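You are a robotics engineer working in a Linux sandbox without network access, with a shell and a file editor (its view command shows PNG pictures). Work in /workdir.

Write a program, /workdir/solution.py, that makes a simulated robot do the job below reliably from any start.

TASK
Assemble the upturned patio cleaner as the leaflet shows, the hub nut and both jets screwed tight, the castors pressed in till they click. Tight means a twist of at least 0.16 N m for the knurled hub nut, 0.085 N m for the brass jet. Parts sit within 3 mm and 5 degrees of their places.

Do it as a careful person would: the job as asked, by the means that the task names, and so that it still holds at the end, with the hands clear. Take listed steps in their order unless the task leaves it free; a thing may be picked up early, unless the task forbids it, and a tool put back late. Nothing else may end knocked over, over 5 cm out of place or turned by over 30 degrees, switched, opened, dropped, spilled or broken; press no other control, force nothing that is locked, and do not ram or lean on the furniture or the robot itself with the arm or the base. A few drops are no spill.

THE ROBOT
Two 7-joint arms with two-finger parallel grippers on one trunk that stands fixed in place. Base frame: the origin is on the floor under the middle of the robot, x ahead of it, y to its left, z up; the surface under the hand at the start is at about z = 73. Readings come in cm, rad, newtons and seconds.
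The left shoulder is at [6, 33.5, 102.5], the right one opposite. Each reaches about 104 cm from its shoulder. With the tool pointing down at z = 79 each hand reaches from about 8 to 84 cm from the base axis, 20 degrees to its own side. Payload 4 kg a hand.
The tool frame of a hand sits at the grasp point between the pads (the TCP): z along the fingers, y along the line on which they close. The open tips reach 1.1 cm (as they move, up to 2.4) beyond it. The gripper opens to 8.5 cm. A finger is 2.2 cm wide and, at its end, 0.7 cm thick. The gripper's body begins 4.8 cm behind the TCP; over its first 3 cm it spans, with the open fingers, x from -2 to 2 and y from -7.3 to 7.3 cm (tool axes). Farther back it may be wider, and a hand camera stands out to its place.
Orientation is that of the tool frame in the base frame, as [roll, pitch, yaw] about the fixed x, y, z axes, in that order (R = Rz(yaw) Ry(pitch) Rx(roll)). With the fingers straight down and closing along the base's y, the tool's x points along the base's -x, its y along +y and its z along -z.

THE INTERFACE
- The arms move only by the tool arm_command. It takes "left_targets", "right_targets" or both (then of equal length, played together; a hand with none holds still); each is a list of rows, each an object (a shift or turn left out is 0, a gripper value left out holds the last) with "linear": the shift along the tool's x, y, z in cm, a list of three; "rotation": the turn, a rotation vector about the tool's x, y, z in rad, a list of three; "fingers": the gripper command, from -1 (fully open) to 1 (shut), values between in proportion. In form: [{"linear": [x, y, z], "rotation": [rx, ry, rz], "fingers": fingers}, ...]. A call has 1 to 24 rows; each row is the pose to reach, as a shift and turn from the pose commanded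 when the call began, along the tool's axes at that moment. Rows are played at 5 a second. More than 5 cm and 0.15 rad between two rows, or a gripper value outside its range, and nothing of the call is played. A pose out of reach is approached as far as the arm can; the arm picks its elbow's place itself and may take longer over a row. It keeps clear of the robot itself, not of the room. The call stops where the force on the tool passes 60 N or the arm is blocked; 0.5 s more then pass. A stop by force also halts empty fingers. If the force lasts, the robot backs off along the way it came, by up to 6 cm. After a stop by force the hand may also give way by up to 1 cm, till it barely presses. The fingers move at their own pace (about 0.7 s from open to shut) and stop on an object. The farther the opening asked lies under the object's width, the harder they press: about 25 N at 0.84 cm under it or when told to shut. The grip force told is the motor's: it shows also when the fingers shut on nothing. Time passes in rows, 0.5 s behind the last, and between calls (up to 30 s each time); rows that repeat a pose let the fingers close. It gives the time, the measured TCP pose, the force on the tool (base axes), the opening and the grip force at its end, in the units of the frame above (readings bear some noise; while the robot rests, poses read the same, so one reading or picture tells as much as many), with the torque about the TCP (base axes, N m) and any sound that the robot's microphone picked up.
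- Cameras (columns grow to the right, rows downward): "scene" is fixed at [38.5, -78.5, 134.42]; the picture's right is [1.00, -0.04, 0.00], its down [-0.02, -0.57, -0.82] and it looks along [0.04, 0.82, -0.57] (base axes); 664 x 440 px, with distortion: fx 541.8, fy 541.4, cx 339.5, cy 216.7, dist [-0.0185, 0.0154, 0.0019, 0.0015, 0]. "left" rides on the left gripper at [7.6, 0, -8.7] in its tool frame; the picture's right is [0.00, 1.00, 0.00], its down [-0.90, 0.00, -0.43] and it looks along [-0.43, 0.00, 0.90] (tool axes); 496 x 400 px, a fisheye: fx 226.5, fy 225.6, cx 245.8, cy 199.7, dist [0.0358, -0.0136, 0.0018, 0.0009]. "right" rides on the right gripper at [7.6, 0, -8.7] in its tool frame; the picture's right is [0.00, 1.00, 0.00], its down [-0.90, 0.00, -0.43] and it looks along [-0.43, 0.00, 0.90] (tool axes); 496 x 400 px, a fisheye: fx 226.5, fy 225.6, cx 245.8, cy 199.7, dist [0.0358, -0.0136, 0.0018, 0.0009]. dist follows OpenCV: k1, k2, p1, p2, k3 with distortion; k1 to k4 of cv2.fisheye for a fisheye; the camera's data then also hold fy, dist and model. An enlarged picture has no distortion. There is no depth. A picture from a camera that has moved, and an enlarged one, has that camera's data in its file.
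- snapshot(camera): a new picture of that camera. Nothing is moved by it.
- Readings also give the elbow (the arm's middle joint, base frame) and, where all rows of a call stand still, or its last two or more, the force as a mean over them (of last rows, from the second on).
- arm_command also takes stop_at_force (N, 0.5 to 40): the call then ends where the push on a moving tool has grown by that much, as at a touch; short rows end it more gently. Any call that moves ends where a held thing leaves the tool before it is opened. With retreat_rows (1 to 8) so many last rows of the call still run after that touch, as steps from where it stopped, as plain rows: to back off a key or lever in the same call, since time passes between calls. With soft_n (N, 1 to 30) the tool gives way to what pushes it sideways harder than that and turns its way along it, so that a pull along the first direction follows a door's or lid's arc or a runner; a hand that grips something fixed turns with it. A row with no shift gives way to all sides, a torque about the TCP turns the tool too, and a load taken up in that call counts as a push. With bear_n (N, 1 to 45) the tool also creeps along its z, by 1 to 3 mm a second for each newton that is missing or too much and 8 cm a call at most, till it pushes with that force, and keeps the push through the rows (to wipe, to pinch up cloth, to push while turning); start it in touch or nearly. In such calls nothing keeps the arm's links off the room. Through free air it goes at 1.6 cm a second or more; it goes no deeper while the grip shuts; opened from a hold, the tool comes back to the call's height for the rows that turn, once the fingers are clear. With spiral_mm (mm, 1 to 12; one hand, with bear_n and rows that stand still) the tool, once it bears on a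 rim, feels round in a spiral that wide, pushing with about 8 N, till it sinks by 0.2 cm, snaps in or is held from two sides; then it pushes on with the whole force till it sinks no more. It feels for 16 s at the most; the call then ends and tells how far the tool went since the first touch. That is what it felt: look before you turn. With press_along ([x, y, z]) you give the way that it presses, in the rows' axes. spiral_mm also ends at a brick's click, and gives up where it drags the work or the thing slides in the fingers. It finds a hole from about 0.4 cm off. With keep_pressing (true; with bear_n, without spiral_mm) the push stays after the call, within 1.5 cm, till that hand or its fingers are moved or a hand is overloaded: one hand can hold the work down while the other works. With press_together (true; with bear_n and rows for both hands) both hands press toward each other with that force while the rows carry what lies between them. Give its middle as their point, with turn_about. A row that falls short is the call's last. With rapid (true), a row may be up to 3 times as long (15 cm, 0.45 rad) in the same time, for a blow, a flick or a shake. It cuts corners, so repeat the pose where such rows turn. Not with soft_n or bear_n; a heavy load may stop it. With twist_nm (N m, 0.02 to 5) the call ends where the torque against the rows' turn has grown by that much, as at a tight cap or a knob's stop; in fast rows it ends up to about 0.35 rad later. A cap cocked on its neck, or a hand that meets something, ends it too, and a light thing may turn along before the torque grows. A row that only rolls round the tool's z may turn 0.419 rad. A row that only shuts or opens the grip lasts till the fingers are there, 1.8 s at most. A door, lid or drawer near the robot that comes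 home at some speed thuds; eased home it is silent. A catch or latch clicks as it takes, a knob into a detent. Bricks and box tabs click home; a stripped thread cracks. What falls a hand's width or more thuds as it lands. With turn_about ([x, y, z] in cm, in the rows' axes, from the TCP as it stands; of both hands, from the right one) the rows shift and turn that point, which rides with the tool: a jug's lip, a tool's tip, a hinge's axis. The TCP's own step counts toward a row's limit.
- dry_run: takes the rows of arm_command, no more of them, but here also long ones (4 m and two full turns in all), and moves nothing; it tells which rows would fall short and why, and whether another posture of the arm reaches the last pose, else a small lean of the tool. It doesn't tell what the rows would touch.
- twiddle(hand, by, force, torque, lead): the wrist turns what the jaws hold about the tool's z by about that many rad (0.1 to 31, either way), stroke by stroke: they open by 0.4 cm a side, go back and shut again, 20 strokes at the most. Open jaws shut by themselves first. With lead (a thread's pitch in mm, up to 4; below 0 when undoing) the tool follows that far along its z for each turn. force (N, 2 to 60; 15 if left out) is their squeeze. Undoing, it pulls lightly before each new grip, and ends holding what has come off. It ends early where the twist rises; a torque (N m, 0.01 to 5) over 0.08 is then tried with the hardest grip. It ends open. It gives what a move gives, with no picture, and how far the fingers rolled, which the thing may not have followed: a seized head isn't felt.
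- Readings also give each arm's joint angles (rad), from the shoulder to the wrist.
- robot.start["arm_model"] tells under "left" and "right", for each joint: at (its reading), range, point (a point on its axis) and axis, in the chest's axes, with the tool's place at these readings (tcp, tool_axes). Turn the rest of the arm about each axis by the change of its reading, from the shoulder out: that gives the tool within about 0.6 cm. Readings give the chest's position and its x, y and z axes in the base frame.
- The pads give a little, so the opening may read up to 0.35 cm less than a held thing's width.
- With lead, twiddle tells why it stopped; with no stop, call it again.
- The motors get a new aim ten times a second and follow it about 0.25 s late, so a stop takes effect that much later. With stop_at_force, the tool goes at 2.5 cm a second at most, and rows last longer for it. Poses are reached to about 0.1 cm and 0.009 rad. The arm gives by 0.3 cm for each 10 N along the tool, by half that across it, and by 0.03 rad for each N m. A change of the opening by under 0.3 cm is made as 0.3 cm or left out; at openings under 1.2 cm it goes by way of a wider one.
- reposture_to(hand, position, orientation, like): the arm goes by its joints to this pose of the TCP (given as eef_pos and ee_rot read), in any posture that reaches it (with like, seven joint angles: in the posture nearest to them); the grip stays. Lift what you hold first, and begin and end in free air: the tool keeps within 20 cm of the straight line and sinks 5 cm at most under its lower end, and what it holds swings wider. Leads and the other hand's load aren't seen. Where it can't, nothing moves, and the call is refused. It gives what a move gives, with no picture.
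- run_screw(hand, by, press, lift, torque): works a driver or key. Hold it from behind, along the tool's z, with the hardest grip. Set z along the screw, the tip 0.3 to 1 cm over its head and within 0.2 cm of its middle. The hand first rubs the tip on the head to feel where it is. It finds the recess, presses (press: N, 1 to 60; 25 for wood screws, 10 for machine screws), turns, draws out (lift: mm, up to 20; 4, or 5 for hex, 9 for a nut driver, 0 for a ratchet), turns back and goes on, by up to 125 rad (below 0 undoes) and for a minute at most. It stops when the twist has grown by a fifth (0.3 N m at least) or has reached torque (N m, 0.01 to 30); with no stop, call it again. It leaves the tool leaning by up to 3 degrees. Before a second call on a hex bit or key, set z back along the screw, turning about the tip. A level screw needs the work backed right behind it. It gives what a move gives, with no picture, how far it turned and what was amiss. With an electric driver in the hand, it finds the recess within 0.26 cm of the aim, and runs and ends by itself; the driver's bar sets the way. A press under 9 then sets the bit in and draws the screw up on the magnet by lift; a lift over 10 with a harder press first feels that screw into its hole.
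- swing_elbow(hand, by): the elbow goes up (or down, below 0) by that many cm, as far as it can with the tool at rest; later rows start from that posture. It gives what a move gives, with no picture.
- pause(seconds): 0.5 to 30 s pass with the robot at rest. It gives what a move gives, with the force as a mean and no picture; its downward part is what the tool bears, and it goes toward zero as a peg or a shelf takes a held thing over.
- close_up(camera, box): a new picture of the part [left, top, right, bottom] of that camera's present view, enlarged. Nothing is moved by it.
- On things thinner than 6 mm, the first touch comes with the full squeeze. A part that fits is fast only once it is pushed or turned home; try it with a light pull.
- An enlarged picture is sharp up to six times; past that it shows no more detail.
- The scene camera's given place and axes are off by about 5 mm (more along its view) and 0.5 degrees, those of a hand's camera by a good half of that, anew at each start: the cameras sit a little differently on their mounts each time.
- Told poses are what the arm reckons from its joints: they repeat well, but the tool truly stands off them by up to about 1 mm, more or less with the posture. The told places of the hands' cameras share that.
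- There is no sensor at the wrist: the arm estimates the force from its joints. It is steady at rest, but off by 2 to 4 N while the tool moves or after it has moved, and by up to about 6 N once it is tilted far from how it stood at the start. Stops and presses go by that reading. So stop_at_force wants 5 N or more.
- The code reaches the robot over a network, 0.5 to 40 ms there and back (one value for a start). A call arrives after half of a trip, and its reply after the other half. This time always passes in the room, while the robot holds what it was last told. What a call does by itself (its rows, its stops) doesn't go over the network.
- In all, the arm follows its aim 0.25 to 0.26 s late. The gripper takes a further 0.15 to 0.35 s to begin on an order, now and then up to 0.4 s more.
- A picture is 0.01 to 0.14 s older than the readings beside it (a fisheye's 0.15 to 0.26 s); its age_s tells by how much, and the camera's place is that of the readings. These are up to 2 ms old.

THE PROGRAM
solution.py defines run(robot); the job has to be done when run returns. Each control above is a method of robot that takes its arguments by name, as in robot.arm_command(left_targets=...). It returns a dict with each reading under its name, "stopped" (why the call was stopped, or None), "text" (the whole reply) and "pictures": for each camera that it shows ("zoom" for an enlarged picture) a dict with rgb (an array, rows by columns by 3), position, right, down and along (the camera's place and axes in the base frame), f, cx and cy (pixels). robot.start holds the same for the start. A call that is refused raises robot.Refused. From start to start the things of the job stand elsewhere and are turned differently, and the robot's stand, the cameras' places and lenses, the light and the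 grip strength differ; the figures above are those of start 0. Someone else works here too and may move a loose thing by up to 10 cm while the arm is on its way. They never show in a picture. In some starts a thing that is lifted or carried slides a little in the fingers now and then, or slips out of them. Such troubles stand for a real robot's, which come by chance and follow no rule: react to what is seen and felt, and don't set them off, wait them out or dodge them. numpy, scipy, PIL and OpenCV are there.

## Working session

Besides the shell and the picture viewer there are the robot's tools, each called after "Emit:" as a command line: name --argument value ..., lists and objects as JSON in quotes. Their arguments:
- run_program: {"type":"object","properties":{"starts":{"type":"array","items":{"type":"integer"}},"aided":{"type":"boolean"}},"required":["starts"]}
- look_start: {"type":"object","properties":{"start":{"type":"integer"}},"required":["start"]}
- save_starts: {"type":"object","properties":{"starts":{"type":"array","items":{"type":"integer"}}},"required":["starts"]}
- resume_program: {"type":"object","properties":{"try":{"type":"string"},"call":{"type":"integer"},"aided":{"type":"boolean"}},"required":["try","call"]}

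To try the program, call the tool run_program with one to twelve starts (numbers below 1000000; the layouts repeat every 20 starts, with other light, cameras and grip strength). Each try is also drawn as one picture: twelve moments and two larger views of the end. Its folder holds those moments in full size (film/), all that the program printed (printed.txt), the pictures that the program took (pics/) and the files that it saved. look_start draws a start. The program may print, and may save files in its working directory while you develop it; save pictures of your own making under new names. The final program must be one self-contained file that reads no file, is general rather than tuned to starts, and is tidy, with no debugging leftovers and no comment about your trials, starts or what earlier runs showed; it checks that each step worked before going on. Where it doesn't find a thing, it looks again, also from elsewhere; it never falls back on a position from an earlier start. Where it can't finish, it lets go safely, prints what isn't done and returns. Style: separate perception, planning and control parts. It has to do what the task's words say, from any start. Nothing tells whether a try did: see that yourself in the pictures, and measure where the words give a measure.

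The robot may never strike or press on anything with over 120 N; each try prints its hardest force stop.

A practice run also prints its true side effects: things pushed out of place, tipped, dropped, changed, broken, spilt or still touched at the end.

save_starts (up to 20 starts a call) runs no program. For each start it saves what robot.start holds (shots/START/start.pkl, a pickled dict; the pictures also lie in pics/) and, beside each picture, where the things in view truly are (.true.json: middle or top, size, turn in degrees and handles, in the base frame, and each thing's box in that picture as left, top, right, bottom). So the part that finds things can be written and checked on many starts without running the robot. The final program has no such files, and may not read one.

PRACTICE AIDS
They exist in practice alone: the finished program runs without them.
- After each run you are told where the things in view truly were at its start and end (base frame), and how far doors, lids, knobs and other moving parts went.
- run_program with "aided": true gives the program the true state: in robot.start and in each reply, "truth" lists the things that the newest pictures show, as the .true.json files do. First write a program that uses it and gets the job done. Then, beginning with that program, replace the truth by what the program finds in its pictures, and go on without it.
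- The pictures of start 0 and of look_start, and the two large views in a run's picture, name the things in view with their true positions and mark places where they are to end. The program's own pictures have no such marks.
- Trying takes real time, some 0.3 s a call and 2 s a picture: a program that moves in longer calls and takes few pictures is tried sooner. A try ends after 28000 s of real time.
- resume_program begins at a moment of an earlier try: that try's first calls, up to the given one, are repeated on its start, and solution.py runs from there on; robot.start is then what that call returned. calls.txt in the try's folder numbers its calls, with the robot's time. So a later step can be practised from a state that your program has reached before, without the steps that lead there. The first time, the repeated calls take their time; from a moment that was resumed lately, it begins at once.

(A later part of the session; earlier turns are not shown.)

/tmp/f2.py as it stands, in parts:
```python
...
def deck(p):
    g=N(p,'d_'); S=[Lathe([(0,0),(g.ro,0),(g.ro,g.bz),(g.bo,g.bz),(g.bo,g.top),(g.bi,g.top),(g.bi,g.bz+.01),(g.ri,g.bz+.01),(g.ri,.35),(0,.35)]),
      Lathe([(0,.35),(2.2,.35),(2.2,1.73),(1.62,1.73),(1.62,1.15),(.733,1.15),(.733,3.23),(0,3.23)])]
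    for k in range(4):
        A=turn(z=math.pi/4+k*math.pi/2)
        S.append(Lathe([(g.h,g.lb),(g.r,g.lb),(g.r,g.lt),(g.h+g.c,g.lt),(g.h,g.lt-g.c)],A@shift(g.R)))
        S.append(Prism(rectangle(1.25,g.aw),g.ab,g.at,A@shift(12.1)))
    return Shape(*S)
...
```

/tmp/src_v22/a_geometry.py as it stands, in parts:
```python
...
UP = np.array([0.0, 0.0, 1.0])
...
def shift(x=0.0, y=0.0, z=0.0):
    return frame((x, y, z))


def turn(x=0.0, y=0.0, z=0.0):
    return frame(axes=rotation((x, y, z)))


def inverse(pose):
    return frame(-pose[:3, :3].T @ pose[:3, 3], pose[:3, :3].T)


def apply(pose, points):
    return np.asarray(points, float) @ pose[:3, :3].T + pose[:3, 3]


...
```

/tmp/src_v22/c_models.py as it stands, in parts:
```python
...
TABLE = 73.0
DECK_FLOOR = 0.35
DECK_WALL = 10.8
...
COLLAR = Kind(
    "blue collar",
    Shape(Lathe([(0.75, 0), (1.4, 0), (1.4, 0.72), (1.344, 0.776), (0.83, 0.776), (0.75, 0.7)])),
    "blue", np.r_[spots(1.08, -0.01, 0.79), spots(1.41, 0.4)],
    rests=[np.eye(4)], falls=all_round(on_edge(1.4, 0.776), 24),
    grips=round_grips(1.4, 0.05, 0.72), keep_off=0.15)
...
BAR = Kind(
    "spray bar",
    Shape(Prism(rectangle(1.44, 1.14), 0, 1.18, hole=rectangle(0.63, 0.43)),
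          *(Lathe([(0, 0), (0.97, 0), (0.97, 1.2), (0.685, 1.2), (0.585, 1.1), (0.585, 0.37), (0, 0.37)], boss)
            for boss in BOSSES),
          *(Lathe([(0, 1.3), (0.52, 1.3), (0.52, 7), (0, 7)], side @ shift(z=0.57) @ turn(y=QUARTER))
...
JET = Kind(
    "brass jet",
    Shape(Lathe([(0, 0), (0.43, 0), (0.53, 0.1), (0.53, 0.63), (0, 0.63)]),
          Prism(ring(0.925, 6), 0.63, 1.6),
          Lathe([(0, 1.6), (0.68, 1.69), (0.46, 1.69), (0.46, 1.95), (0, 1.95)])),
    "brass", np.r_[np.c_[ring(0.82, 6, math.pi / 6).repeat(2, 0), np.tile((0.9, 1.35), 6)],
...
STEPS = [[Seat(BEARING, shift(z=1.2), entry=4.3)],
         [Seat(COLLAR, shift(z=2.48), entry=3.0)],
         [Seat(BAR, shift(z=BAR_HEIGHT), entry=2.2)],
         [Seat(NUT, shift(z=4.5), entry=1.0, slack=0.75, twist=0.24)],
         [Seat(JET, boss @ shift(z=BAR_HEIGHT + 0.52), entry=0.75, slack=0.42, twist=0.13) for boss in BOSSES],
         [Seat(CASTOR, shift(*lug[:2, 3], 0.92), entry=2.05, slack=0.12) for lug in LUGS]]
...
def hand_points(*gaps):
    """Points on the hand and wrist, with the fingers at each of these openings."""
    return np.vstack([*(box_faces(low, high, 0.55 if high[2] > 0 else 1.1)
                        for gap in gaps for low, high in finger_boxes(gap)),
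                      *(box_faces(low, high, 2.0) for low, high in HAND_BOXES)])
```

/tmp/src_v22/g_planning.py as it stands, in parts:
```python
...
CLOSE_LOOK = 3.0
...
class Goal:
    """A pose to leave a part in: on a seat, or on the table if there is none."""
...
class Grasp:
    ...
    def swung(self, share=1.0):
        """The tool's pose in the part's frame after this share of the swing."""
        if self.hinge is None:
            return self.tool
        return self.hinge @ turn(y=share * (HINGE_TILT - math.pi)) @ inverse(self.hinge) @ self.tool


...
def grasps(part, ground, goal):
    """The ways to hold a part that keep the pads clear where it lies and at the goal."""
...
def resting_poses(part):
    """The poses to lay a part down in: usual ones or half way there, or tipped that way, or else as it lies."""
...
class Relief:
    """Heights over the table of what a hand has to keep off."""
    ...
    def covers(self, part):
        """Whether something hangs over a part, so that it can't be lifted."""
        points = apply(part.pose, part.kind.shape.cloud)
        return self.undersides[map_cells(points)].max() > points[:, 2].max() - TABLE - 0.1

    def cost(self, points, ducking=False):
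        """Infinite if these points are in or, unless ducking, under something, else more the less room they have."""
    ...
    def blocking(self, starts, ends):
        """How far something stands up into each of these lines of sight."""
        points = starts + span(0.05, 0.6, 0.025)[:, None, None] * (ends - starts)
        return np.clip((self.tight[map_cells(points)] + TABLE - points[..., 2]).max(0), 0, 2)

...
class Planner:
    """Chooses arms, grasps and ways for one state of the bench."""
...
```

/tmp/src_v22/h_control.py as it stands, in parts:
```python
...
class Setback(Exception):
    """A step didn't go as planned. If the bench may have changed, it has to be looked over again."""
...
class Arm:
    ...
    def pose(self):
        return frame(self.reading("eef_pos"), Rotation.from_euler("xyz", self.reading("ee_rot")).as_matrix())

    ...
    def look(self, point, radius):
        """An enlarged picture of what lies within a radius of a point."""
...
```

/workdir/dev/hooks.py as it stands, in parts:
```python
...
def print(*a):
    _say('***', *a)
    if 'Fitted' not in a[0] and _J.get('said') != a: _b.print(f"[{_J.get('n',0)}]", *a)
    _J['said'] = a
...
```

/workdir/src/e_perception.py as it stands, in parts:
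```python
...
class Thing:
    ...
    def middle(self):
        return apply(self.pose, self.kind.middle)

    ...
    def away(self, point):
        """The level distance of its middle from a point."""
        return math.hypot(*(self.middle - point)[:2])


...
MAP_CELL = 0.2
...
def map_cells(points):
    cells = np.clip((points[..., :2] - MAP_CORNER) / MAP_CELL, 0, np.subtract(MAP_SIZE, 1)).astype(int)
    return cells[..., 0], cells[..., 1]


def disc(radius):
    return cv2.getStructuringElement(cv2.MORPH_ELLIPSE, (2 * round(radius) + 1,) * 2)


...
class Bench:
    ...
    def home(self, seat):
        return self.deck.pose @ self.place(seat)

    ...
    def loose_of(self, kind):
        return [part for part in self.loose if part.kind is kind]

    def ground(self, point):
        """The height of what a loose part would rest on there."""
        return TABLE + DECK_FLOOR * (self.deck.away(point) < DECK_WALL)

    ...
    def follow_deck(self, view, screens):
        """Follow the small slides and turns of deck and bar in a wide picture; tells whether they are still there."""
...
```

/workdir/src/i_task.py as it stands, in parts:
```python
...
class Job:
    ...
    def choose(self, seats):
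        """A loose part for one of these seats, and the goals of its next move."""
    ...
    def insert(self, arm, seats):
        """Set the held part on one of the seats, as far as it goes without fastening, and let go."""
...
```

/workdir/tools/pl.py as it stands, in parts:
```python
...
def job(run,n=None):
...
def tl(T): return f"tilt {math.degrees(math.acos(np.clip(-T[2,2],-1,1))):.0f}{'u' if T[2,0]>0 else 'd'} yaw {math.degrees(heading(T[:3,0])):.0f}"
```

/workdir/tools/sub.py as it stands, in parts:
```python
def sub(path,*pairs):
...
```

```bash
cd /workdir && cp -r src /tmp/src_v23 && cat tools/sub.py && python3 - <<'E'
import sys; sys.path.insert(0,'tools')
from sub import sub
sub('g','''        self.bench = bench
        self.relief = Relief([thing for thing in bench.things if thing is not without], bench.clutter,
                             [(bench.home(seat)[:3, 3], 1.3 if seat.kind is JET else 2.35) for seat in seats])
        self.placings = {}

    def costs(self, arm, tools, widths, spare=0.0):
        """The cost of coming straight down to each of these tool poses; infinite where that can't be done."""
        tools = np.array(tools)
        costs = np.array([self.relief.cost(apply(tool, hand_points(round(width, 1), round(width + spare, 1))))
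''','''        things = [thing for thing in bench.things if thing is not without]
        spared = [(bench.home(seat)[:3, 3], 1.3 if seat.kind is JET else 2.35) for seat in seats]
        self.bench = bench
        self.relief = Relief(things, bench.clutter)
        self.relief_round_seats = Relief(things, bench.clutter, spared) if spared else self.relief
        self.placings = {}

    def costs(self, arm, tools, widths, spare=0.0, at_seat=False):
        """The cost of coming straight down to each of these tool poses; infinite where that can't be done."""
        tools, relief = np.array(tools), self.relief_round_seats if at_seat else self.relief
        costs = np.array([relief.cost(apply(tool, hand_points(round(width, 1), round(width + spare, 1))))
''',
'''                            + self.relief.blocking(tips, eyes + CLOSE_LOOK * UP))''','''                            + relief.blocking(tips, eyes + CLOSE_LOOK * UP))''',
'''+ 1.0 * mishaps''','''+ 1.0 * mishaps ** 2''',
'''            costs = self.costs(arm, tools, grasp.width, 1.0) + [goal.cost for goal in goals]
''','''            costs = self.costs(arm, tools, grasp.width, 1.0, at_seat=goals[0].seat is not None)
            costs += [goal.cost for goal in goals]
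''',
'''        return heights * (heights < 99.0)
''','''        return cv2.erode(heights, disc(0.3 / MAP_CELL)) * (heights < 99.0)
''',
'''    for angle in (0.7, 0.0) if best < 0.9 else ():
''','''    for angle in (0.0,) if best < -0.5 else (0.7, 0.0) if best < 0.9 else ():
''')
sub('i','''planner.costs(arm, tools, gap, spare) + arm.parked''','''planner.costs(arm, tools, gap, spare, at_seat=True) + arm.parked''',
'''            planner = Planner(self.bench, part, seats)
            move = planner.free''','''            planner = Planner(self.bench, part, seats)
            move = planner.free''',
'''            if high and self.bench.deck.away(part.middle) < DECK_WALL + 3.0:
                self.bench.follow_deck(arm.look(self.bench.deck.middle, 14.0), [])
''','''            from_hub = self.bench.deck.away(part.middle)
            if high and from_hub < DECK_WALL + 3.0:
                if not self.bench.follow_deck(arm.look(self.bench.deck.middle, 14.0), []) and from_hub < DECK_WALL:
                    raise Setback("the deck isn't where it was seen")
''')
E
grep -n "def disc" -A5 src/*.py; cat > /tmp/t5.py <<'E'
import sys; sys.path.insert(0,'/workdir/tools')
from pl import *
for run,n,name in (('035_start86',262,'blue collar'),('035_start83',262,'blue collar'),('035_start83',581,'blue collar'),('035_start85',970,'brass jet'),('035_start85',1057,'brass jet'),('035_start85',1203,'brass jet'),('035_start89',388,'spray bar')):
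    J=job(run,n); b=J.bench
    seats=[s for st in STEPS for s in st if s.kind.name==name and s not in J.done]
    t=b.loose_of(seats[0].kind)[0]
    if name=='spray bar':
        t.pose=t.pose@shift(z=1.2)@turn(x=math.pi); t.pose[2,3]=TABLE+DECK_FLOOR+1.2
    for k in range(3):
        t0=time.time()
        try: m,g=J.choose(seats)
        except Setback as e: print(run,n,e); break
        print(run,n,name,m.part.middle,m.arm.side,f'cost {m.cost:.2f} w{m.grasp.width:.2f} g{m.grasp.cost:.2f} sp{m.grasp.spare}',tl(m.part.pose@m.grasp.tool),'->',tl(m.goal.pose@m.grasp.swung()),m.goal.pose[:3,3],'seat' if m.goal.seat else f'SLIDE {m.approach} {m.stroke}' if isinstance(m,Slide) else 'STOP',f'{time.time()-t0:.0f}s')
        if not isinstance(m,Slide): break
        m.part.pose=m.goal.pose
E
python3 /tmp/t5.py
```

```text
def sub(path,*pairs):
    import glob
    path=glob.glob(f'/workdir/src/{path}_*.py')[0] if len(path)==1 else path
    s=open(path).read()
    for a,b in zip(pairs[::2],pairs[1::2]):
        assert s.count(a)==1,(s.count(a),a)
        s=s.replace(a,b)
    open(path,'w').write(s)
src/e_perception.py:223:def disc(radius):
src/e_perception.py-224-    return cv2.getStructuringElement(cv2.MORPH_ELLIPSE, (2 * round(radius) + 1,) * 2)
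src/e_perception.py-225-
src/e_perception.py-226-
src/e_perception.py-227-def find_clutter(views, things):
src/e_perception.py-228-    """Upper bounds for the heights of all else on the table: what no picture shows to be free air."""
035_start86 262 blue collar [50.69  5.66 73.66] left cost 1.66 w2.80 g1.48 sp1.4 tilt 14u yaw -135 -> tilt 14u yaw -180 [53.03  8.53 75.4 ] seat 0s
035_start83 262 blue collar [47.02  6.09 73.78] right cost -1.48 w2.80 g2.03 sp0.7 tilt 17u yaw 165 -> tilt 17u yaw 165 [50.22  6.09 73.4 ] SLIDE [-1. -0. -0.] [3.2 0.  0. ] 13s
035_start83 262 blue collar [50.22  6.09 73.78] left cost 1.29 w2.80 g1.04 sp1.4 tilt 0u yaw 165 -> tilt 1d yaw -178 [56.05  4.7  75.53] seat 0s
035_start83 581 blue collar [47.49  8.13 73.82] right cost -1.75 w2.80 g2.09 sp0.7 tilt 17u yaw 165 -> tilt 17u yaw 165 [49.75  5.87 73.43] SLIDE [-0.71  0.71 -0.  ] [ 2.26 -2.26  0.  ] 12s
035_start83 581 blue collar [49.75  5.87 73.82] left cost 1.28 w2.80 g1.04 sp1.4 tilt 0u yaw 165 -> tilt 1d yaw -179 [56.04  4.71 75.57] seat 0s
035_start85 970 brass jet [42.86  2.33 74.13] right cost -0.60 w0.00 g0.11 sp0.0 tilt 0d yaw -157 -> tilt 0d yaw -157 [40.67  5.41 74.13] SLIDE [0. 0. 0.] [-1.22  2.96  0.  ] 5s
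035_start85 970 brass jet [41.64  5.29 74.13] left cost 5.20 w2.14 g1.27 sp1.4 tilt 17d yaw 60 -> tilt 17d yaw -53 [31.49 16.84 73.8 ] STOP 1s
035_start85 1057 brass jet [42.55  3.72 74.05] right cost -0.43 w0.00 g0.11 sp0.0 tilt 0d yaw -158 -> tilt 0d yaw -158 [40.37  6.84 74.05] SLIDE [0. 0. 0.] [-1.22  2.96  0.  ] 5s
035_start85 1057 brass jet [41.33  6.68 74.05] right cost 4.22 w2.02 g1.10 sp1.4 tilt 0d yaw -165 -> tilt 0u yaw 85 [31.49 17.84 73.8 ] STOP 1s
035_start85 1203 brass jet [42.1   4.55 74.15] right cost -0.30 w0.00 g0.11 sp0.0 tilt 0d yaw -157 -> tilt 0d yaw -157 [39.92  7.69 74.15] SLIDE [0. 0. 0.] [-1.22  2.96  0.  ] 5s
035_start85 1203 brass jet [40.88  7.5  74.15] right cost 4.58 w2.02 g0.83 sp1.4 tilt 0d yaw -165 -> tilt 0u yaw -64 [31.   18.02 73.8 ] STOP 1s
035_start89 388 there is no way to take the spray bar
```

```bash
cd /workdir && cat > /tmp/t6.py <<'E'
import sys; sys.path.insert(0,'/workdir/tools')
from pl import *
J=job('035_start83',262); b=J.bench; seats=STEPS[1]; t=b.loose_of(COLLAR)[0]
t.pose[:2,3]=(46.8,6.06)
P=Planner(b,t,seats); print(b.deck.middle,b.deck.away(t.middle),'covers',P.relief.covers(t))
g=Goal(t.pose)
opts=grasps(t,b.ground(t.middle),g); print(len(opts))
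for sp in (1.4,.7,.4):
  c=np.array([P.relief.cost(apply(t.pose@o.tool,hand_points(round(o.width,1),round(o.width+sp,1)))) for o in opts])
  print(sp,np.isfinite(c).sum())
  def worst(o):
    p=apply(t.pose@o.tool,hand_points(round(o.width,1),round(o.width+sp,1))); d=P.relief.tight[map_cells(p)]-(p[:,2]-TABLE); r=np.hypot(*(p[:,:2]-b.deck.middle[:2]).T)
    low=p[:,2]<TABLE+5.65
    i=np.argmax(r*low); return r[i],apply(inverse(t.pose@o.tool),p[i])
  w=sorted(((worst(o),tl(t.pose@o.tool),o.cost) for o in opts),key=lambda a:a[0][0])
  for x in w[:5]: print('  ',x)
J=job('035_start89',388); b=J.bench; seats=STEPS[2]; t=b.loose_of(BAR)[0]
t.pose=t.pose@shift(z=1.2)@turn(x=math.pi); t.pose[2,3]=TABLE+DECK_FLOOR+1.2
P=Planner(b,t,seats); print(b.deck.middle,b.deck.away(t.middle),'covers',P.relief.covers(t),t.middle)
print([len(p) for p in resting_poses(t)])
opts=grasps(t,b.ground(t.middle),Goal(t.pose)); print(len(opts))
c=P.costs(J.arms[1],[t.pose@o.tool for o in opts],[o.width for o in opts],1.4); print(np.isfinite(c).sum())
E
python3 /tmp/t6.py
```

```text
[56.05  4.7  75.88] 9.343169111527967 covers False
304
1.4 0
   ((np.float64(11.660954981056326), array([-1.1,  2.8,  2.2])), 'tilt 29d yaw -15', np.float64(1.6611839919816163))
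   ((np.float64(11.660954981056326), array([ 1.1, -2.8,  2.2])), 'tilt 29u yaw 165', np.float64(1.6611839919816163))
   ((np.float64(11.71169334796865), array([1.1, 2.8, 2.2])), 'tilt 29u yaw 180', np.float64(1.6610009280457634))
   ((np.float64(11.71169334796865), array([-1.1, -2.8,  2.2])), 'tilt 29d yaw -0', np.float64(1.6610009280457634))
   ((np.float64(12.09481878827515), array([-1.5 ,  5.4 , -2.09])), 'tilt 0d yaw -15', np.float64(1.670482699884154))
0.7 0
   ((np.float64(11.580404441275476), array([-1.1 ,  2.45,  2.28])), 'tilt 29d yaw -15', np.float64(1.6611839919816163))
   ((np.float64(11.580404441275476), array([ 1.1 , -2.45,  2.28])), 'tilt 29u yaw 165', np.float64(1.6611839919816163))
   ((np.float64(11.624487395058882), array([1.1 , 2.45, 2.27])), 'tilt 29u yaw 180', np.float64(1.6610009280457634))
   ((np.float64(11.624487395058882), array([-1.1 , -2.45,  2.27])), 'tilt 29d yaw -0', np.float64(1.6610009280457634))
   ((np.float64(11.91088966594071), array([-1.5 ,  5.05, -2.03])), 'tilt 0d yaw -15', np.float64(1.670482699884154))
0.4 0
   ((np.float64(11.548690482105158), array([-1.1,  2.3,  2.3])), 'tilt 29d yaw -15', np.float64(1.6611839919816163))
   ((np.float64(11.548690482105158), array([ 1.1, -2.3,  2.3])), 'tilt 29u yaw 165', np.float64(1.6611839919816163))
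   ((np.float64(11.589880172165685), array([1.1, 2.3, 2.3])), 'tilt 29u yaw 180', np.float64(1.6610009280457634))
   ((np.float64(11.589880172165685), array([-1.1, -2.3,  2.3])), 'tilt 29d yaw -0', np.float64(1.6610009280457634))
   ((np.float64(11.83435677398946), array([-1.5,  4.9, -2. ])), 'tilt 0d yaw -15', np.float64(1.670482699884154))
[46.28 -0.98 75.71] 4.973042416055192 covers False [44.58  3.7  73.95]
[12, 12]
14
0
```

```bash
cd /workdir && cat src/e_perception.py
```

```text
# ======================================================================================
# Perception: finding the things
# ======================================================================================

SURE = 0.48


def find_mount(views, tool):
    """How a hand's camera sits off its told place, from pictures of its own fingers."""
    told = views[0].pose
    fingers = Shape(Strokes(apply(inverse(told) @ tool, FINGER_LINES)))
    offsets = grid(span(-0.8, 0.8, 0.07), span(-0.8, 0.8, 0.07), span(-1.2, 1.2, 0.15)) @ told[:3, :3].T
    guess = shift(*offsets[scan(fingers, told, views, offsets, 0.05, spacing=0.25).argmax()]) @ told
    seen = refine(fingers, guess, views, held_to((0.3, 0.3, 0.5), (0.003, 0.003, 0.003), told),
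                  (0.05, 0.03, 0.02, 0.015), anchor=told)
    return inverse(seen) @ told, match(fingers, seen, views)


@dataclasses.dataclass(eq=False)
class Thing:
    kind: Kind
    pose: np.ndarray
    score: float = 1.0
    evidence: float = 0.0

    @property
    def middle(self):
        return apply(self.pose, self.kind.middle)

    @property
    def bottom(self):
        return apply(self.pose, self.kind.shape.cloud)[:, 2].min()

    @property
    def screen(self):
        return self.kind.shape, self.pose

    def away(self, point):
        """The level distance of its middle from a point."""
        return math.hypot(*(self.middle - point)[:2])


def surest(things):
    return max(things, key=lambda thing: thing.score)


def likeliest(first, *rivals):
    """The first, unless a rival has clearly more evidence."""
    return max((first, *rivals), key=lambda thing: thing.evidence - 0.08 * abs(thing.evidence) * (thing is not first))


def likeness(pose, other):
    """The cosine of the angle that a part is tipped through between two poses."""
    return float(np.dot(pose[2, :3], other[2, :3]))


def best_views(views, point, count, skip=0):
    """The views that show a point, the largest and steepest first."""
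    showing = [view for view in views if view.shows(point + 1.5 * np.c_[ring(1, 4), np.zeros(4)]).all()]
    return sorted(showing, key=lambda view: (10 + math.hypot(*(view.eye - point)[:2])) / view.focal)[skip:][:count]


def settle(kind, pose, views, screens=(), reaches=(0.15, 0.1, 0.06, 0.04, 0.025), tumbled=False):
    """The thing that the pictures show at or near this pose; unless tumbled, it keeps its height and lean."""
    stiffness = (held_to((1.5, 1.5, 1.5), (0.3, 0.3, 0.3)) if tumbled else
                 held_to((0.4, 0.4, 0.02 + kind.wobble), (kind.wobble, kind.wobble, 0.3)))
    spacing = min(0.3, 0.05 * kind.radius)
    pose = refine(kind.shape, pose, views, stiffness, reaches, screens, spacing, pivot=kind.middle)
    tinted = min(1.0, tint_shares(kind, pose, views, np.zeros((1, 3)), screens)[0] / 0.5)
    score, evidence = appraise(kind.shape, pose, views, screens, spacing)
    return Thing(kind, pose, score * tinted, min(evidence, evidence * tinted))


def sightings(kind, poses, views, tiles, reach, count=1, skip=0):
    """Rough guesses at things of a kind that rest in one of these poses within reach of the tiles' centres."""
    steps = span(-reach, reach, 0.2 if kind.radius < 5 else 0.3)
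    offsets = grid(steps, steps, [0.0])
    around = grid(*[span(-reach - 1.5, reach + 1.5, 0.25)] * 2, [1.2])
    guesses = []
    for centre in tiles:
        near = best_views(views, centre, count, skip)
        if sum(sample(view.tints[kind.tint], view.project(centre + around)).sum() for view in near) < 4:
            continue
        for rest in poses:
            pose = shift(*centre) @ rest
            likely = offsets[tint_shares(kind, pose, near, offsets) > (0.35 if kind.radius < 5 else 0.6)]
            if len(likely):
                scores = scan(kind.shape, pose, near, likely, 0.16, spacing=min(0.6, 0.1 * kind.radius))
                guesses.append(Thing(kind, shift(*likely[scores.argmax()]) @ pose, scores.max(), scores.max()))
    kept = []
    for guess in sorted(guesses, key=lambda thing: -thing.score):
        rivals = [other for other in kept if other.away(guess.middle) < 0.7 * kind.radius]
        alike = sum(likeness(other.pose, guess.pose) > 0.9 for other in rivals)
        if guess.score > 0.2 and len(kept) < 70 and alike < 5 and all(
                guess.score > 0.7 * other.score for other in rivals):
            kept.append(guess)
    return kept


def search(kind, poses, views, tiles, reach, screens=(), count=1):
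    """The things that the sightings settle into, the surest first."""
    return distinct([settle(kind, guess.pose, best_views(views, guess.middle, count), screens)
                     for guess in sightings(kind, poses, views, tiles, reach, count)])


def distinct(things):
    """The surest first, and none that overlaps one with more evidence."""
    kept = []
    for thing in sorted(things, key=lambda thing: -thing.evidence):
        if all(thing.away(other.middle) > min(2.0, thing.kind.radius) for other in kept):
            kept.append(thing)
    return sorted(kept, key=lambda thing: -thing.score)


def attitudes(kind):
    """Turns that take a part near every attitude."""
    return [yaw @ turn(x=tilt) @ turn(z=roll) for tilt in span(0, math.pi, 0.4)
            for yaw in yaws(max(1, round(16 * math.sin(tilt)))) for roll in kind.rolls]


def find_tumbled(guess, view, screens):
    """The part that looks roughly like the guess, but may lean or lie on top of something."""
    kind = guess.kind
    pivot = apply(guess.pose, kind.spots.mean(0)) if kind is CASTOR else guess.middle
    ray = unit(view.eye - pivot)
    if kind is BAR:
        along = unit(np.cross(ray, np.cross(guess.pose[:3, 0], ray)))
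        sideways = np.cross(ray, along)
        turns = [turn(*pitch * sideways) @ frame(axes=guess.pose) @ turn(x=roll)
                 for pitch in span(-0.64, 0.64, 0.08) for roll in np.arange(8) * math.pi / 4]
        offsets = grid(span(-4, 4, 0.3), [-0.2, 0.0, 0.2], span(-1, 7, 0.6)) @ [along, sideways, ray]
    else:
        turns = attitudes(kind)
        offsets = grid(span(-0.8, 0.8, 0.2), span(-0.8, 0.8, 0.2), [0.0, 2.0, 4.5]) @ [*view.pose.T[:2, :3], ray]
    guesses = []
    for attitude in turns:
        pose = shift(*pivot) @ attitude @ shift(*-apply(inverse(guess.pose), pivot))
        scores = scan(kind.shape, pose, [view], offsets, 0.14, spacing=min(0.5, 0.12 * kind.radius))
        guesses.append(Thing(kind, shift(*offsets[scores.argmax()]) @ pose, scores.max()))
    guesses.sort(key=lambda thing: -thing.score)
    return likeliest(*(settle(kind, thing.pose, [view], screens, tumbled=True) for thing in guesses[:16]))


def find_deck(views, tiles):
    """The deck, but for the quarter turns that its four sockets leave open."""
    for bowl in search(ROUND_OF_DECK, ROUND_OF_DECK.rests, views, tiles, 4.0, count=4)[:1]:
        for deck in search(DECK, DECK.rests, views, [bowl.pose[:3, 3]], 0.0, count=4)[:1]:
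            if deck.score > 0.3:
                return deck
    return None


def find_held(kind, expected, tool, view):
    """The part between the fingers, which may have slid or swung on the pads from its expected pose."""
    offsets = grid(span(-1.2, 1.2, 0.1), [0.0], span(-1.2, 1.2, 0.1)) @ tool[:3, :3].T
    stiffness = held_to((0.4, 0.12, 0.4), (0.04, 0.15, 0.1), tool)
    pads = shift(*apply(tool, (0, 0, 1.6)))

    def fitted(guess):
        pose = refine(kind.shape, guess, [view], stiffness, (0.1, 0.06, 0.04, 0.025, 0.015, 0.015), spacing=0.08,
                      pivot=kind.grips[0].place[:3, 3])
        return Thing(kind, pose, *appraise(kind.shape, pose, [view], (), 0.08))

    def guessed(pitch, roll):
        pose = pads @ turn(*pitch * tool[:3, 1]) @ inverse(pads) @ expected @ turn(z=roll)
        scores = scan(kind.shape, pose, [view], offsets, 0.06, spacing=0.2)
        return Thing(kind, shift(*offsets[scores.argmax()]) @ pose, scores.max())

    best = fitted(expected)
    if best.score > 0.8:
        return best
    rolls = (-0.52, -0.26, 0.0, 0.26) if len(kind.rolls) > 1 else (0.0,)
    return likeliest(best, *(fitted(surest([guessed(pitch, roll) for roll in rolls]).pose)
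                             for pitch in span(-0.6, 0.6, 0.15)))


def find_near(shape, expected, pivot, view, screens, reach):
    """The pose and match of a level shape that lies within reach of its expected pose."""
    offsets = grid(span(-reach, reach, 0.08), span(-reach, reach, 0.08), [0.0])
    scores = scan(shape, expected, [view], offsets, 0.06, screens, 0.15)
    pose = refine(shape, shift(*offsets[scores.argmax()]) @ expected, [view],
                  held_to((0.3, 0.3, 0.1), (0.006, 0.006, 0.02)), (0.08, 0.05, 0.03, 0.02, 0.015), screens, 0.1,
                  pivot=pivot)
    return pose, appraise(shape, pose, [view], screens, 0.1)[0]


def find_seated(seat, home, yaw, view, screens):
    """The part that stands on a seat or over it, most likely turned by this yaw."""
    kind = seat.kind
    offsets = np.outer(span(-0.2, seat.entry + 0.3, 0.05), UP)

    def guessed(pose):
        scores = scan(kind.shape, pose, [view], offsets, 0.06, screens)
        return Thing(kind, shift(*offsets[scores.argmax()]) @ pose, scores.max())

    def fitted(guess):
        pose = refine(kind.shape, guess.pose, [view], held_to((0.15, 0.15, 0.4), (0.05, 0.05, 0.3)),
                      (0.1, 0.06, 0.04, 0.025, 0.015), screens, 0.08)
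        tinted = tint_shares(kind, pose, [view], np.zeros((1, 3)), screens)[0] if kind is not CASTOR else 1.0
        return Thing(kind, pose, match(kind.shape, pose, [view], screens, 0.08) * min(1.0, tinted / 0.3))

    best = fitted(guessed(home @ turn(z=yaw)))
    if kind is JET or kind is CASTOR and best.score < 0.55:
        guesses = [guessed(home @ other) for other in (yaws(4, math.pi / 3) if kind is JET else yaws(24))]
        best = surest([best, *map(fitted, sorted(guesses, key=lambda thing: -thing.score)[:3])])
    return best


MAP_CORNER = np.array([0.0, -70.0])
MAP_CELL = 0.2
MAP_SIZE = (500, 700)
LEAFLET_SLOPE = 1.45
LEAFLET_TOP = 28.0


def map_cells(points):
    cells = np.clip((points[..., :2] - MAP_CORNER) / MAP_CELL, 0, np.subtract(MAP_SIZE, 1)).astype(int)
    return cells[..., 0], cells[..., 1]


def disc(radius):
    return cv2.getStructuringElement(cv2.MORPH_ELLIPSE, (2 * round(radius) + 1,) * 2)


def find_clutter(views, things):
    """Upper bounds for the heights of all else on the table: what no picture shows to be free air."""
    step = 2
    cell = step * MAP_CELL
    cells = MAP_CORNER + grid(*(np.arange(size // step) + 0.5 for size in MAP_SIZE)) * cell
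    known = [apply(thing.pose, Shape(solid).edges(100 * UP, 1.0)[0])
             for thing in things for solid in thing.kind.shape.solids]

    def carved(standing, height, masks):
        kept = np.flatnonzero(standing)
        for view, busy in zip(views, masks):
            points = np.c_[cells[kept], np.full(len(kept), TABLE + height)]
            kept = kept[~view.shows(points) | (sample(busy, view.project(points)) > 0)]
        left = np.zeros(len(cells), np.uint8)
        left[kept] = 1
        return left.reshape(-1, MAP_SIZE[1] // step)

    covered = [1 - view.tints["table"] for view in views]
    for view, busy in zip(views, covered):
        for points in known:
            view.paint(busy, points, 0, 0.9)
    standing = cv2.morphologyEx(carved(np.ones(len(cells)), 0.2, covered), cv2.MORPH_CLOSE, disc(0.8 / cell))
    standing = cv2.morphologyEx(standing, cv2.MORPH_OPEN, disc(0.8 / cell))
    free, heights = standing == 0, 1.3 * standing
    tall = [cv2.morphologyEx(busy & ~view.tints["brass"] & ~view.tints["wood"], cv2.MORPH_OPEN, disc(3))
            for view, busy in zip(views, covered)]
    for low, high in itertools.pairwise((1.3, 2.5, 4.0, 6.0, 8.0, 10.0, 12.0)):
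        standing = carved(standing, low, tall)
        heights[cv2.morphologyEx(standing, cv2.MORPH_CLOSE, disc(1.5 / cell)) > 0] = high
    girth = cv2.dilate(cv2.distanceTransform(1 - free.astype(np.uint8), cv2.DIST_L2, 5), disc(3.0 / cell)) * cell
    heights = np.minimum(heights, 1.3 + 0.3 * girth ** 2)
    seen = free.any(0)
    heights[:int(np.median(free.argmax(0)[seen])) + 2] = 1.5
    far_edge = np.where(seen, len(free) - free[::-1].argmax(0), len(free))
    behind = (np.arange(len(free))[:, None] - far_edge + 1) * cell
    heights = np.where(behind > 0, np.minimum(LEAFLET_SLOPE * behind, LEAFLET_TOP), heights)
    return heights.repeat(step, 0).repeat(step, 1).astype(np.float32)


def tiles_over(low, high, reach):
    return grid(*(np.arange(start + reach, end + reach, 2 * reach) for start, end in zip(low, high)), [TABLE])


class Bench:
    """What is known of the things on the table. fitted holds each fitted part's pose in its seat's frame."""

    AREA = ((18.0, -45.0), (76.0, 51.0))

    def __init__(self):
        self.deck = None
        self.rack = []
        self.loose = []
        self.mirages = []
        self.fitted = {}
        self.key_votes = 0.0
        self.bar_play = 0.0
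        self.clutter = np.zeros(MAP_SIZE, np.float32)
        self.first_clutter = None

    def place(self, seat):
        """A seat's pose in the deck's frame."""
        return turn(z=self.bar_play * seat.swings) @ seat.place

    def home(self, seat):
        return self.deck.pose @ self.place(seat)

    def part_on(self, seat):
        return Thing(seat.kind, self.home(seat) @ self.fitted[seat])

    @property
    def things(self):
        return [self.deck, *self.rack, *map(self.part_on, self.fitted), *self.loose] if self.deck else []

    def loose_of(self, kind):
        return [part for part in self.loose if part.kind is kind]

    def ground(self, point):
        """The height of what a loose part would rest on there."""
        return TABLE + DECK_FLOOR * (self.deck.away(point) < DECK_WALL)

    def solids_on(self, seats):
        """The solids of the parts on these seats, in the deck's frame."""
        return [solid for seat in seats for solid in seat.kind.shape.placed(self.place(seat) @ self.fitted[seat])]

    def assembly(self, *without):
        """The hub, the sockets and the parts fitted so far, as one shape in the deck's frame."""
        return Shape(*HUB, *SOCKETS, *self.solids_on(seat for seat in self.fitted if seat not in without))

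    def place_deck(self, views, tiles):
        """Find the deck among these tiles; tells whether it was there."""
        deck = find_deck(views, tiles)
        if deck is None:
            return False
        if self.deck:
            deck.pose = min((deck.pose @ yaw for yaw in yaws(4)), key=lambda pose: angle_between(pose, self.deck.pose))
        self.deck = deck
        for view in best_views(views, deck.pose[:3, 3], 3):
            self.vote_on_key(find_near(self.assembly(), deck.pose, (0, 0, 3), view, [], 0.5)[0], view)
        return True

    def follow_deck(self, view, screens):
        """Follow the small slides and turns of deck and bar in a wide picture; tells whether they are still there."""
        swinging = [seat for seat in self.fitted if seat.swings]
        shape = Shape(BOWL, *self.assembly(*swinging).solids)
        flat = shift(*self.deck.pose[:2, 3], TABLE) @ turn(z=heading(self.deck.pose[:3, 0]))
        offsets = grid(span(-1.2, 1.2, 0.15), span(-1.2, 1.2, 0.15), [0.0])
        guesses = []
        for yaw in span(-0.06, 0.06, 0.03):
            scores = scan(shape, flat @ turn(z=yaw), [view], offsets, 0.1, screens, 0.4) - 0.15 * abs(yaw)
            guesses.append(Thing(DECK, shift(*offsets[scores.argmax()]) @ flat @ turn(z=yaw), scores.max()))
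        pose = refine(shape, surest(guesses).pose, [view], held_to((0.4, 0.4, 0.04), (0.001, 0.001, 0.03)),
                      (0.12, 0.07, 0.04), screens, 0.3)
        self.deck.score = match(shape, pose, [view], screens, 0.3)
        if self.deck.score < 0.35:
            return False
        self.deck.pose = pose
        if swinging:
            bar, screens = Shape(*self.solids_on(swinging)), [*screens, (shape, pose)]
            self.bar_play += max(span(-0.1, 0.1, 0.008) - self.bar_play, key=lambda yaw: scan(
                bar, pose @ turn(z=yaw), [view], np.zeros((1, 3)), 0.07, screens, 0.3)[0])
        return True

    def vote_on_key(self, pose, view, screens=()):
        """Weigh this picture's word on which way the spindle's key points, until the bar is on it."""
        if any(seat.swings for seat in self.fitted):
            return
        hub = Shape(*HUB, *self.solids_on(self.fitted))
        self.key_votes += match(hub, pose, [view], screens) - match(hub, pose @ turn(z=QUARTER), [view], screens)
        if self.key_votes < 0:
            self.deck.pose, self.key_votes = self.deck.pose @ turn(z=QUARTER), -self.key_votes

    def update(self, wide, close, wanted):
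        """Find everything anew in a survey's wide and close pictures; wanted counts the loose parts by kind."""
        if not self.place_deck(wide, tiles_over(*self.AREA, 4.0)):
            return False
        if not self.rack:
            racks = search(RACK, RACK.rests, wide, tiles_over(*self.AREA, 6.0), 6.0)
            self.rack = [rack for rack in racks[:1] if rack.score > 0.5]
        self.loose = []
        usual = [part for kind, count in wanted.items()
                 for part in self.find_loose(kind, count, wide if kind is BAR else close, thorough=False)]
        for part in sorted(usual, key=lambda part: -part.evidence):
            if part.score > SURE and not self.is_sunk(part):
                self.loose.append(part)
        for kind, count in wanted.items():
            if len(self.loose_of(kind)) < count and self.first_clutter is not None:
                self.loose = [part for part in self.loose if part.kind is not kind]
                self.loose += self.find_loose(kind, count, wide if kind is BAR else close, thorough=True)
        self.clutter = find_clutter(wide, self.things)
        if self.first_clutter is None:
            self.first_clutter = self.clutter
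        return True

    def find_loose(self, kind, count, views, thorough):
        """Up to so many loose parts of a kind, looked for on the table and, if thorough, wherever they may fall."""
        reach = 6.0 if kind is BAR else 3.0
        screens = [thing.screen for thing in self.things if thing not in self.loose]
        table = [tile for tile in tiles_over(*self.AREA, reach) if self.deck.away(tile) > 11 - reach]
        inside = list(self.deck.pose[:3, 3] + tiles_over((-12, -12), (12, 12), reach) + (DECK_FLOOR - TABLE) * UP)
        usual = [*kind.rests, *kind.perches]
        found, hints = [], []

        def enough(parts):
            parts = [self.doubted(part) for part in parts
                     if not (self.is_sunk(part) or self.is_seated(part) or self.is_foreign(part))]
            found[:] = distinct([*found, *parts])
            return sum(part.score > SURE for part in found) >= count

        for tiles, poses, skip in ((table, usual, 0), (inside, usual, 0), (table + inside, kind.falls, 0),
                                   *((table + inside, [*usual, *kind.falls], skip) for skip in (1, 2))):
            guesses = sightings(kind, poses, views, tiles, reach, skip=skip)
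            parts = [settle(kind, guess.pose, best_views(views, guess.middle, 1, skip), screens) for guess in guesses]
            if enough(part for part in parts if part.score > 0.37 and not self.is_aloft(part)) or not thorough:
                return found[:count]
            hints += guesses
        known = [thing for thing in (*found, *self.things) if thing.score > SURE and thing.kind.radius < 5]
        for hint in [hint for hint in distinct(hints) if all(hint.away(thing.middle) > 1.2 for thing in known)][:6]:
            parts = [self.surfaced(find_tumbled(hint, view, screens), view)
                     for view in best_views(views, hint.middle, 2)]
            if enough(part for part in parts if part.score > SURE):
                break
        return [part for part in found[:count] if part.score > 0.15]

    def doubted(self, part):
        """The part, believed in less for each time that it proved not to be there."""
        for mirage in self.mirages:
            if (mirage.kind is part.kind and np.linalg.norm(mirage.middle - part.middle) < 1.0
                    and likeness(mirage.pose, part.pose) > 0.97):
                part.score, part.evidence = part.score / 2, part.evidence / 2
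        return part

    def is_foreign(self, part):
        """Whether what was taken for a fallen part is more likely something else that lay there from the start."""
        usual = max(likeness(pose, part.pose) for pose in (*part.kind.rests, *part.kind.perches)) > 0.98
        return (not usual and part.score < 0.65 and self.first_clutter is not None
                and self.first_clutter[map_cells(part.middle)] > 0)

    def is_aloft(self, part):
        return part.bottom > self.ground(part.middle) + 0.25 + 3 * part.kind.wobble

    def is_sunk(self, part):
        """Whether a loose part would be in the table or in another thing."""
        if part.bottom < self.ground(part.middle) - 0.25 - 3 * part.kind.wobble:
            return True
        cloud = apply(part.pose, part.kind.shape.cloud[::5])
        for other in self.things:
            perched = other.kind is RACK and part.kind is CASTOR and lean(part.pose) < 0.3
            if other.kind is not part.kind and not perched and other.kind.shape.holds(
                    apply(inverse(other.pose), cloud)).mean() > 0.12:
                return True
        return False

    def is_seated(self, part):
        """Whether what was taken for a loose part is one on its seat."""
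        for seat in (seat for step in STEPS for seat in step if seat.kind is part.kind):
            middle = apply(self.home(seat), part.kind.middle)
            if part.away(middle) < 1.5 and lean(part.pose) < 0.3 and part.middle[2] > middle[2] - 1.2:
                return True
            if part.away(middle) < 2.5 and seat in self.fitted and part.middle[2] > middle[2] - 1.2:
                return True
        return False

    def surfaced(self, part, view):
        """The part, brought nearer to the camera if it seems sunk: one picture tells its distance only roughly."""
        for _ in range(8):
            if self.is_sunk(part):
                part.pose = shift(*0.2 * unit(view.eye - part.middle)) @ part.pose
        return part
```

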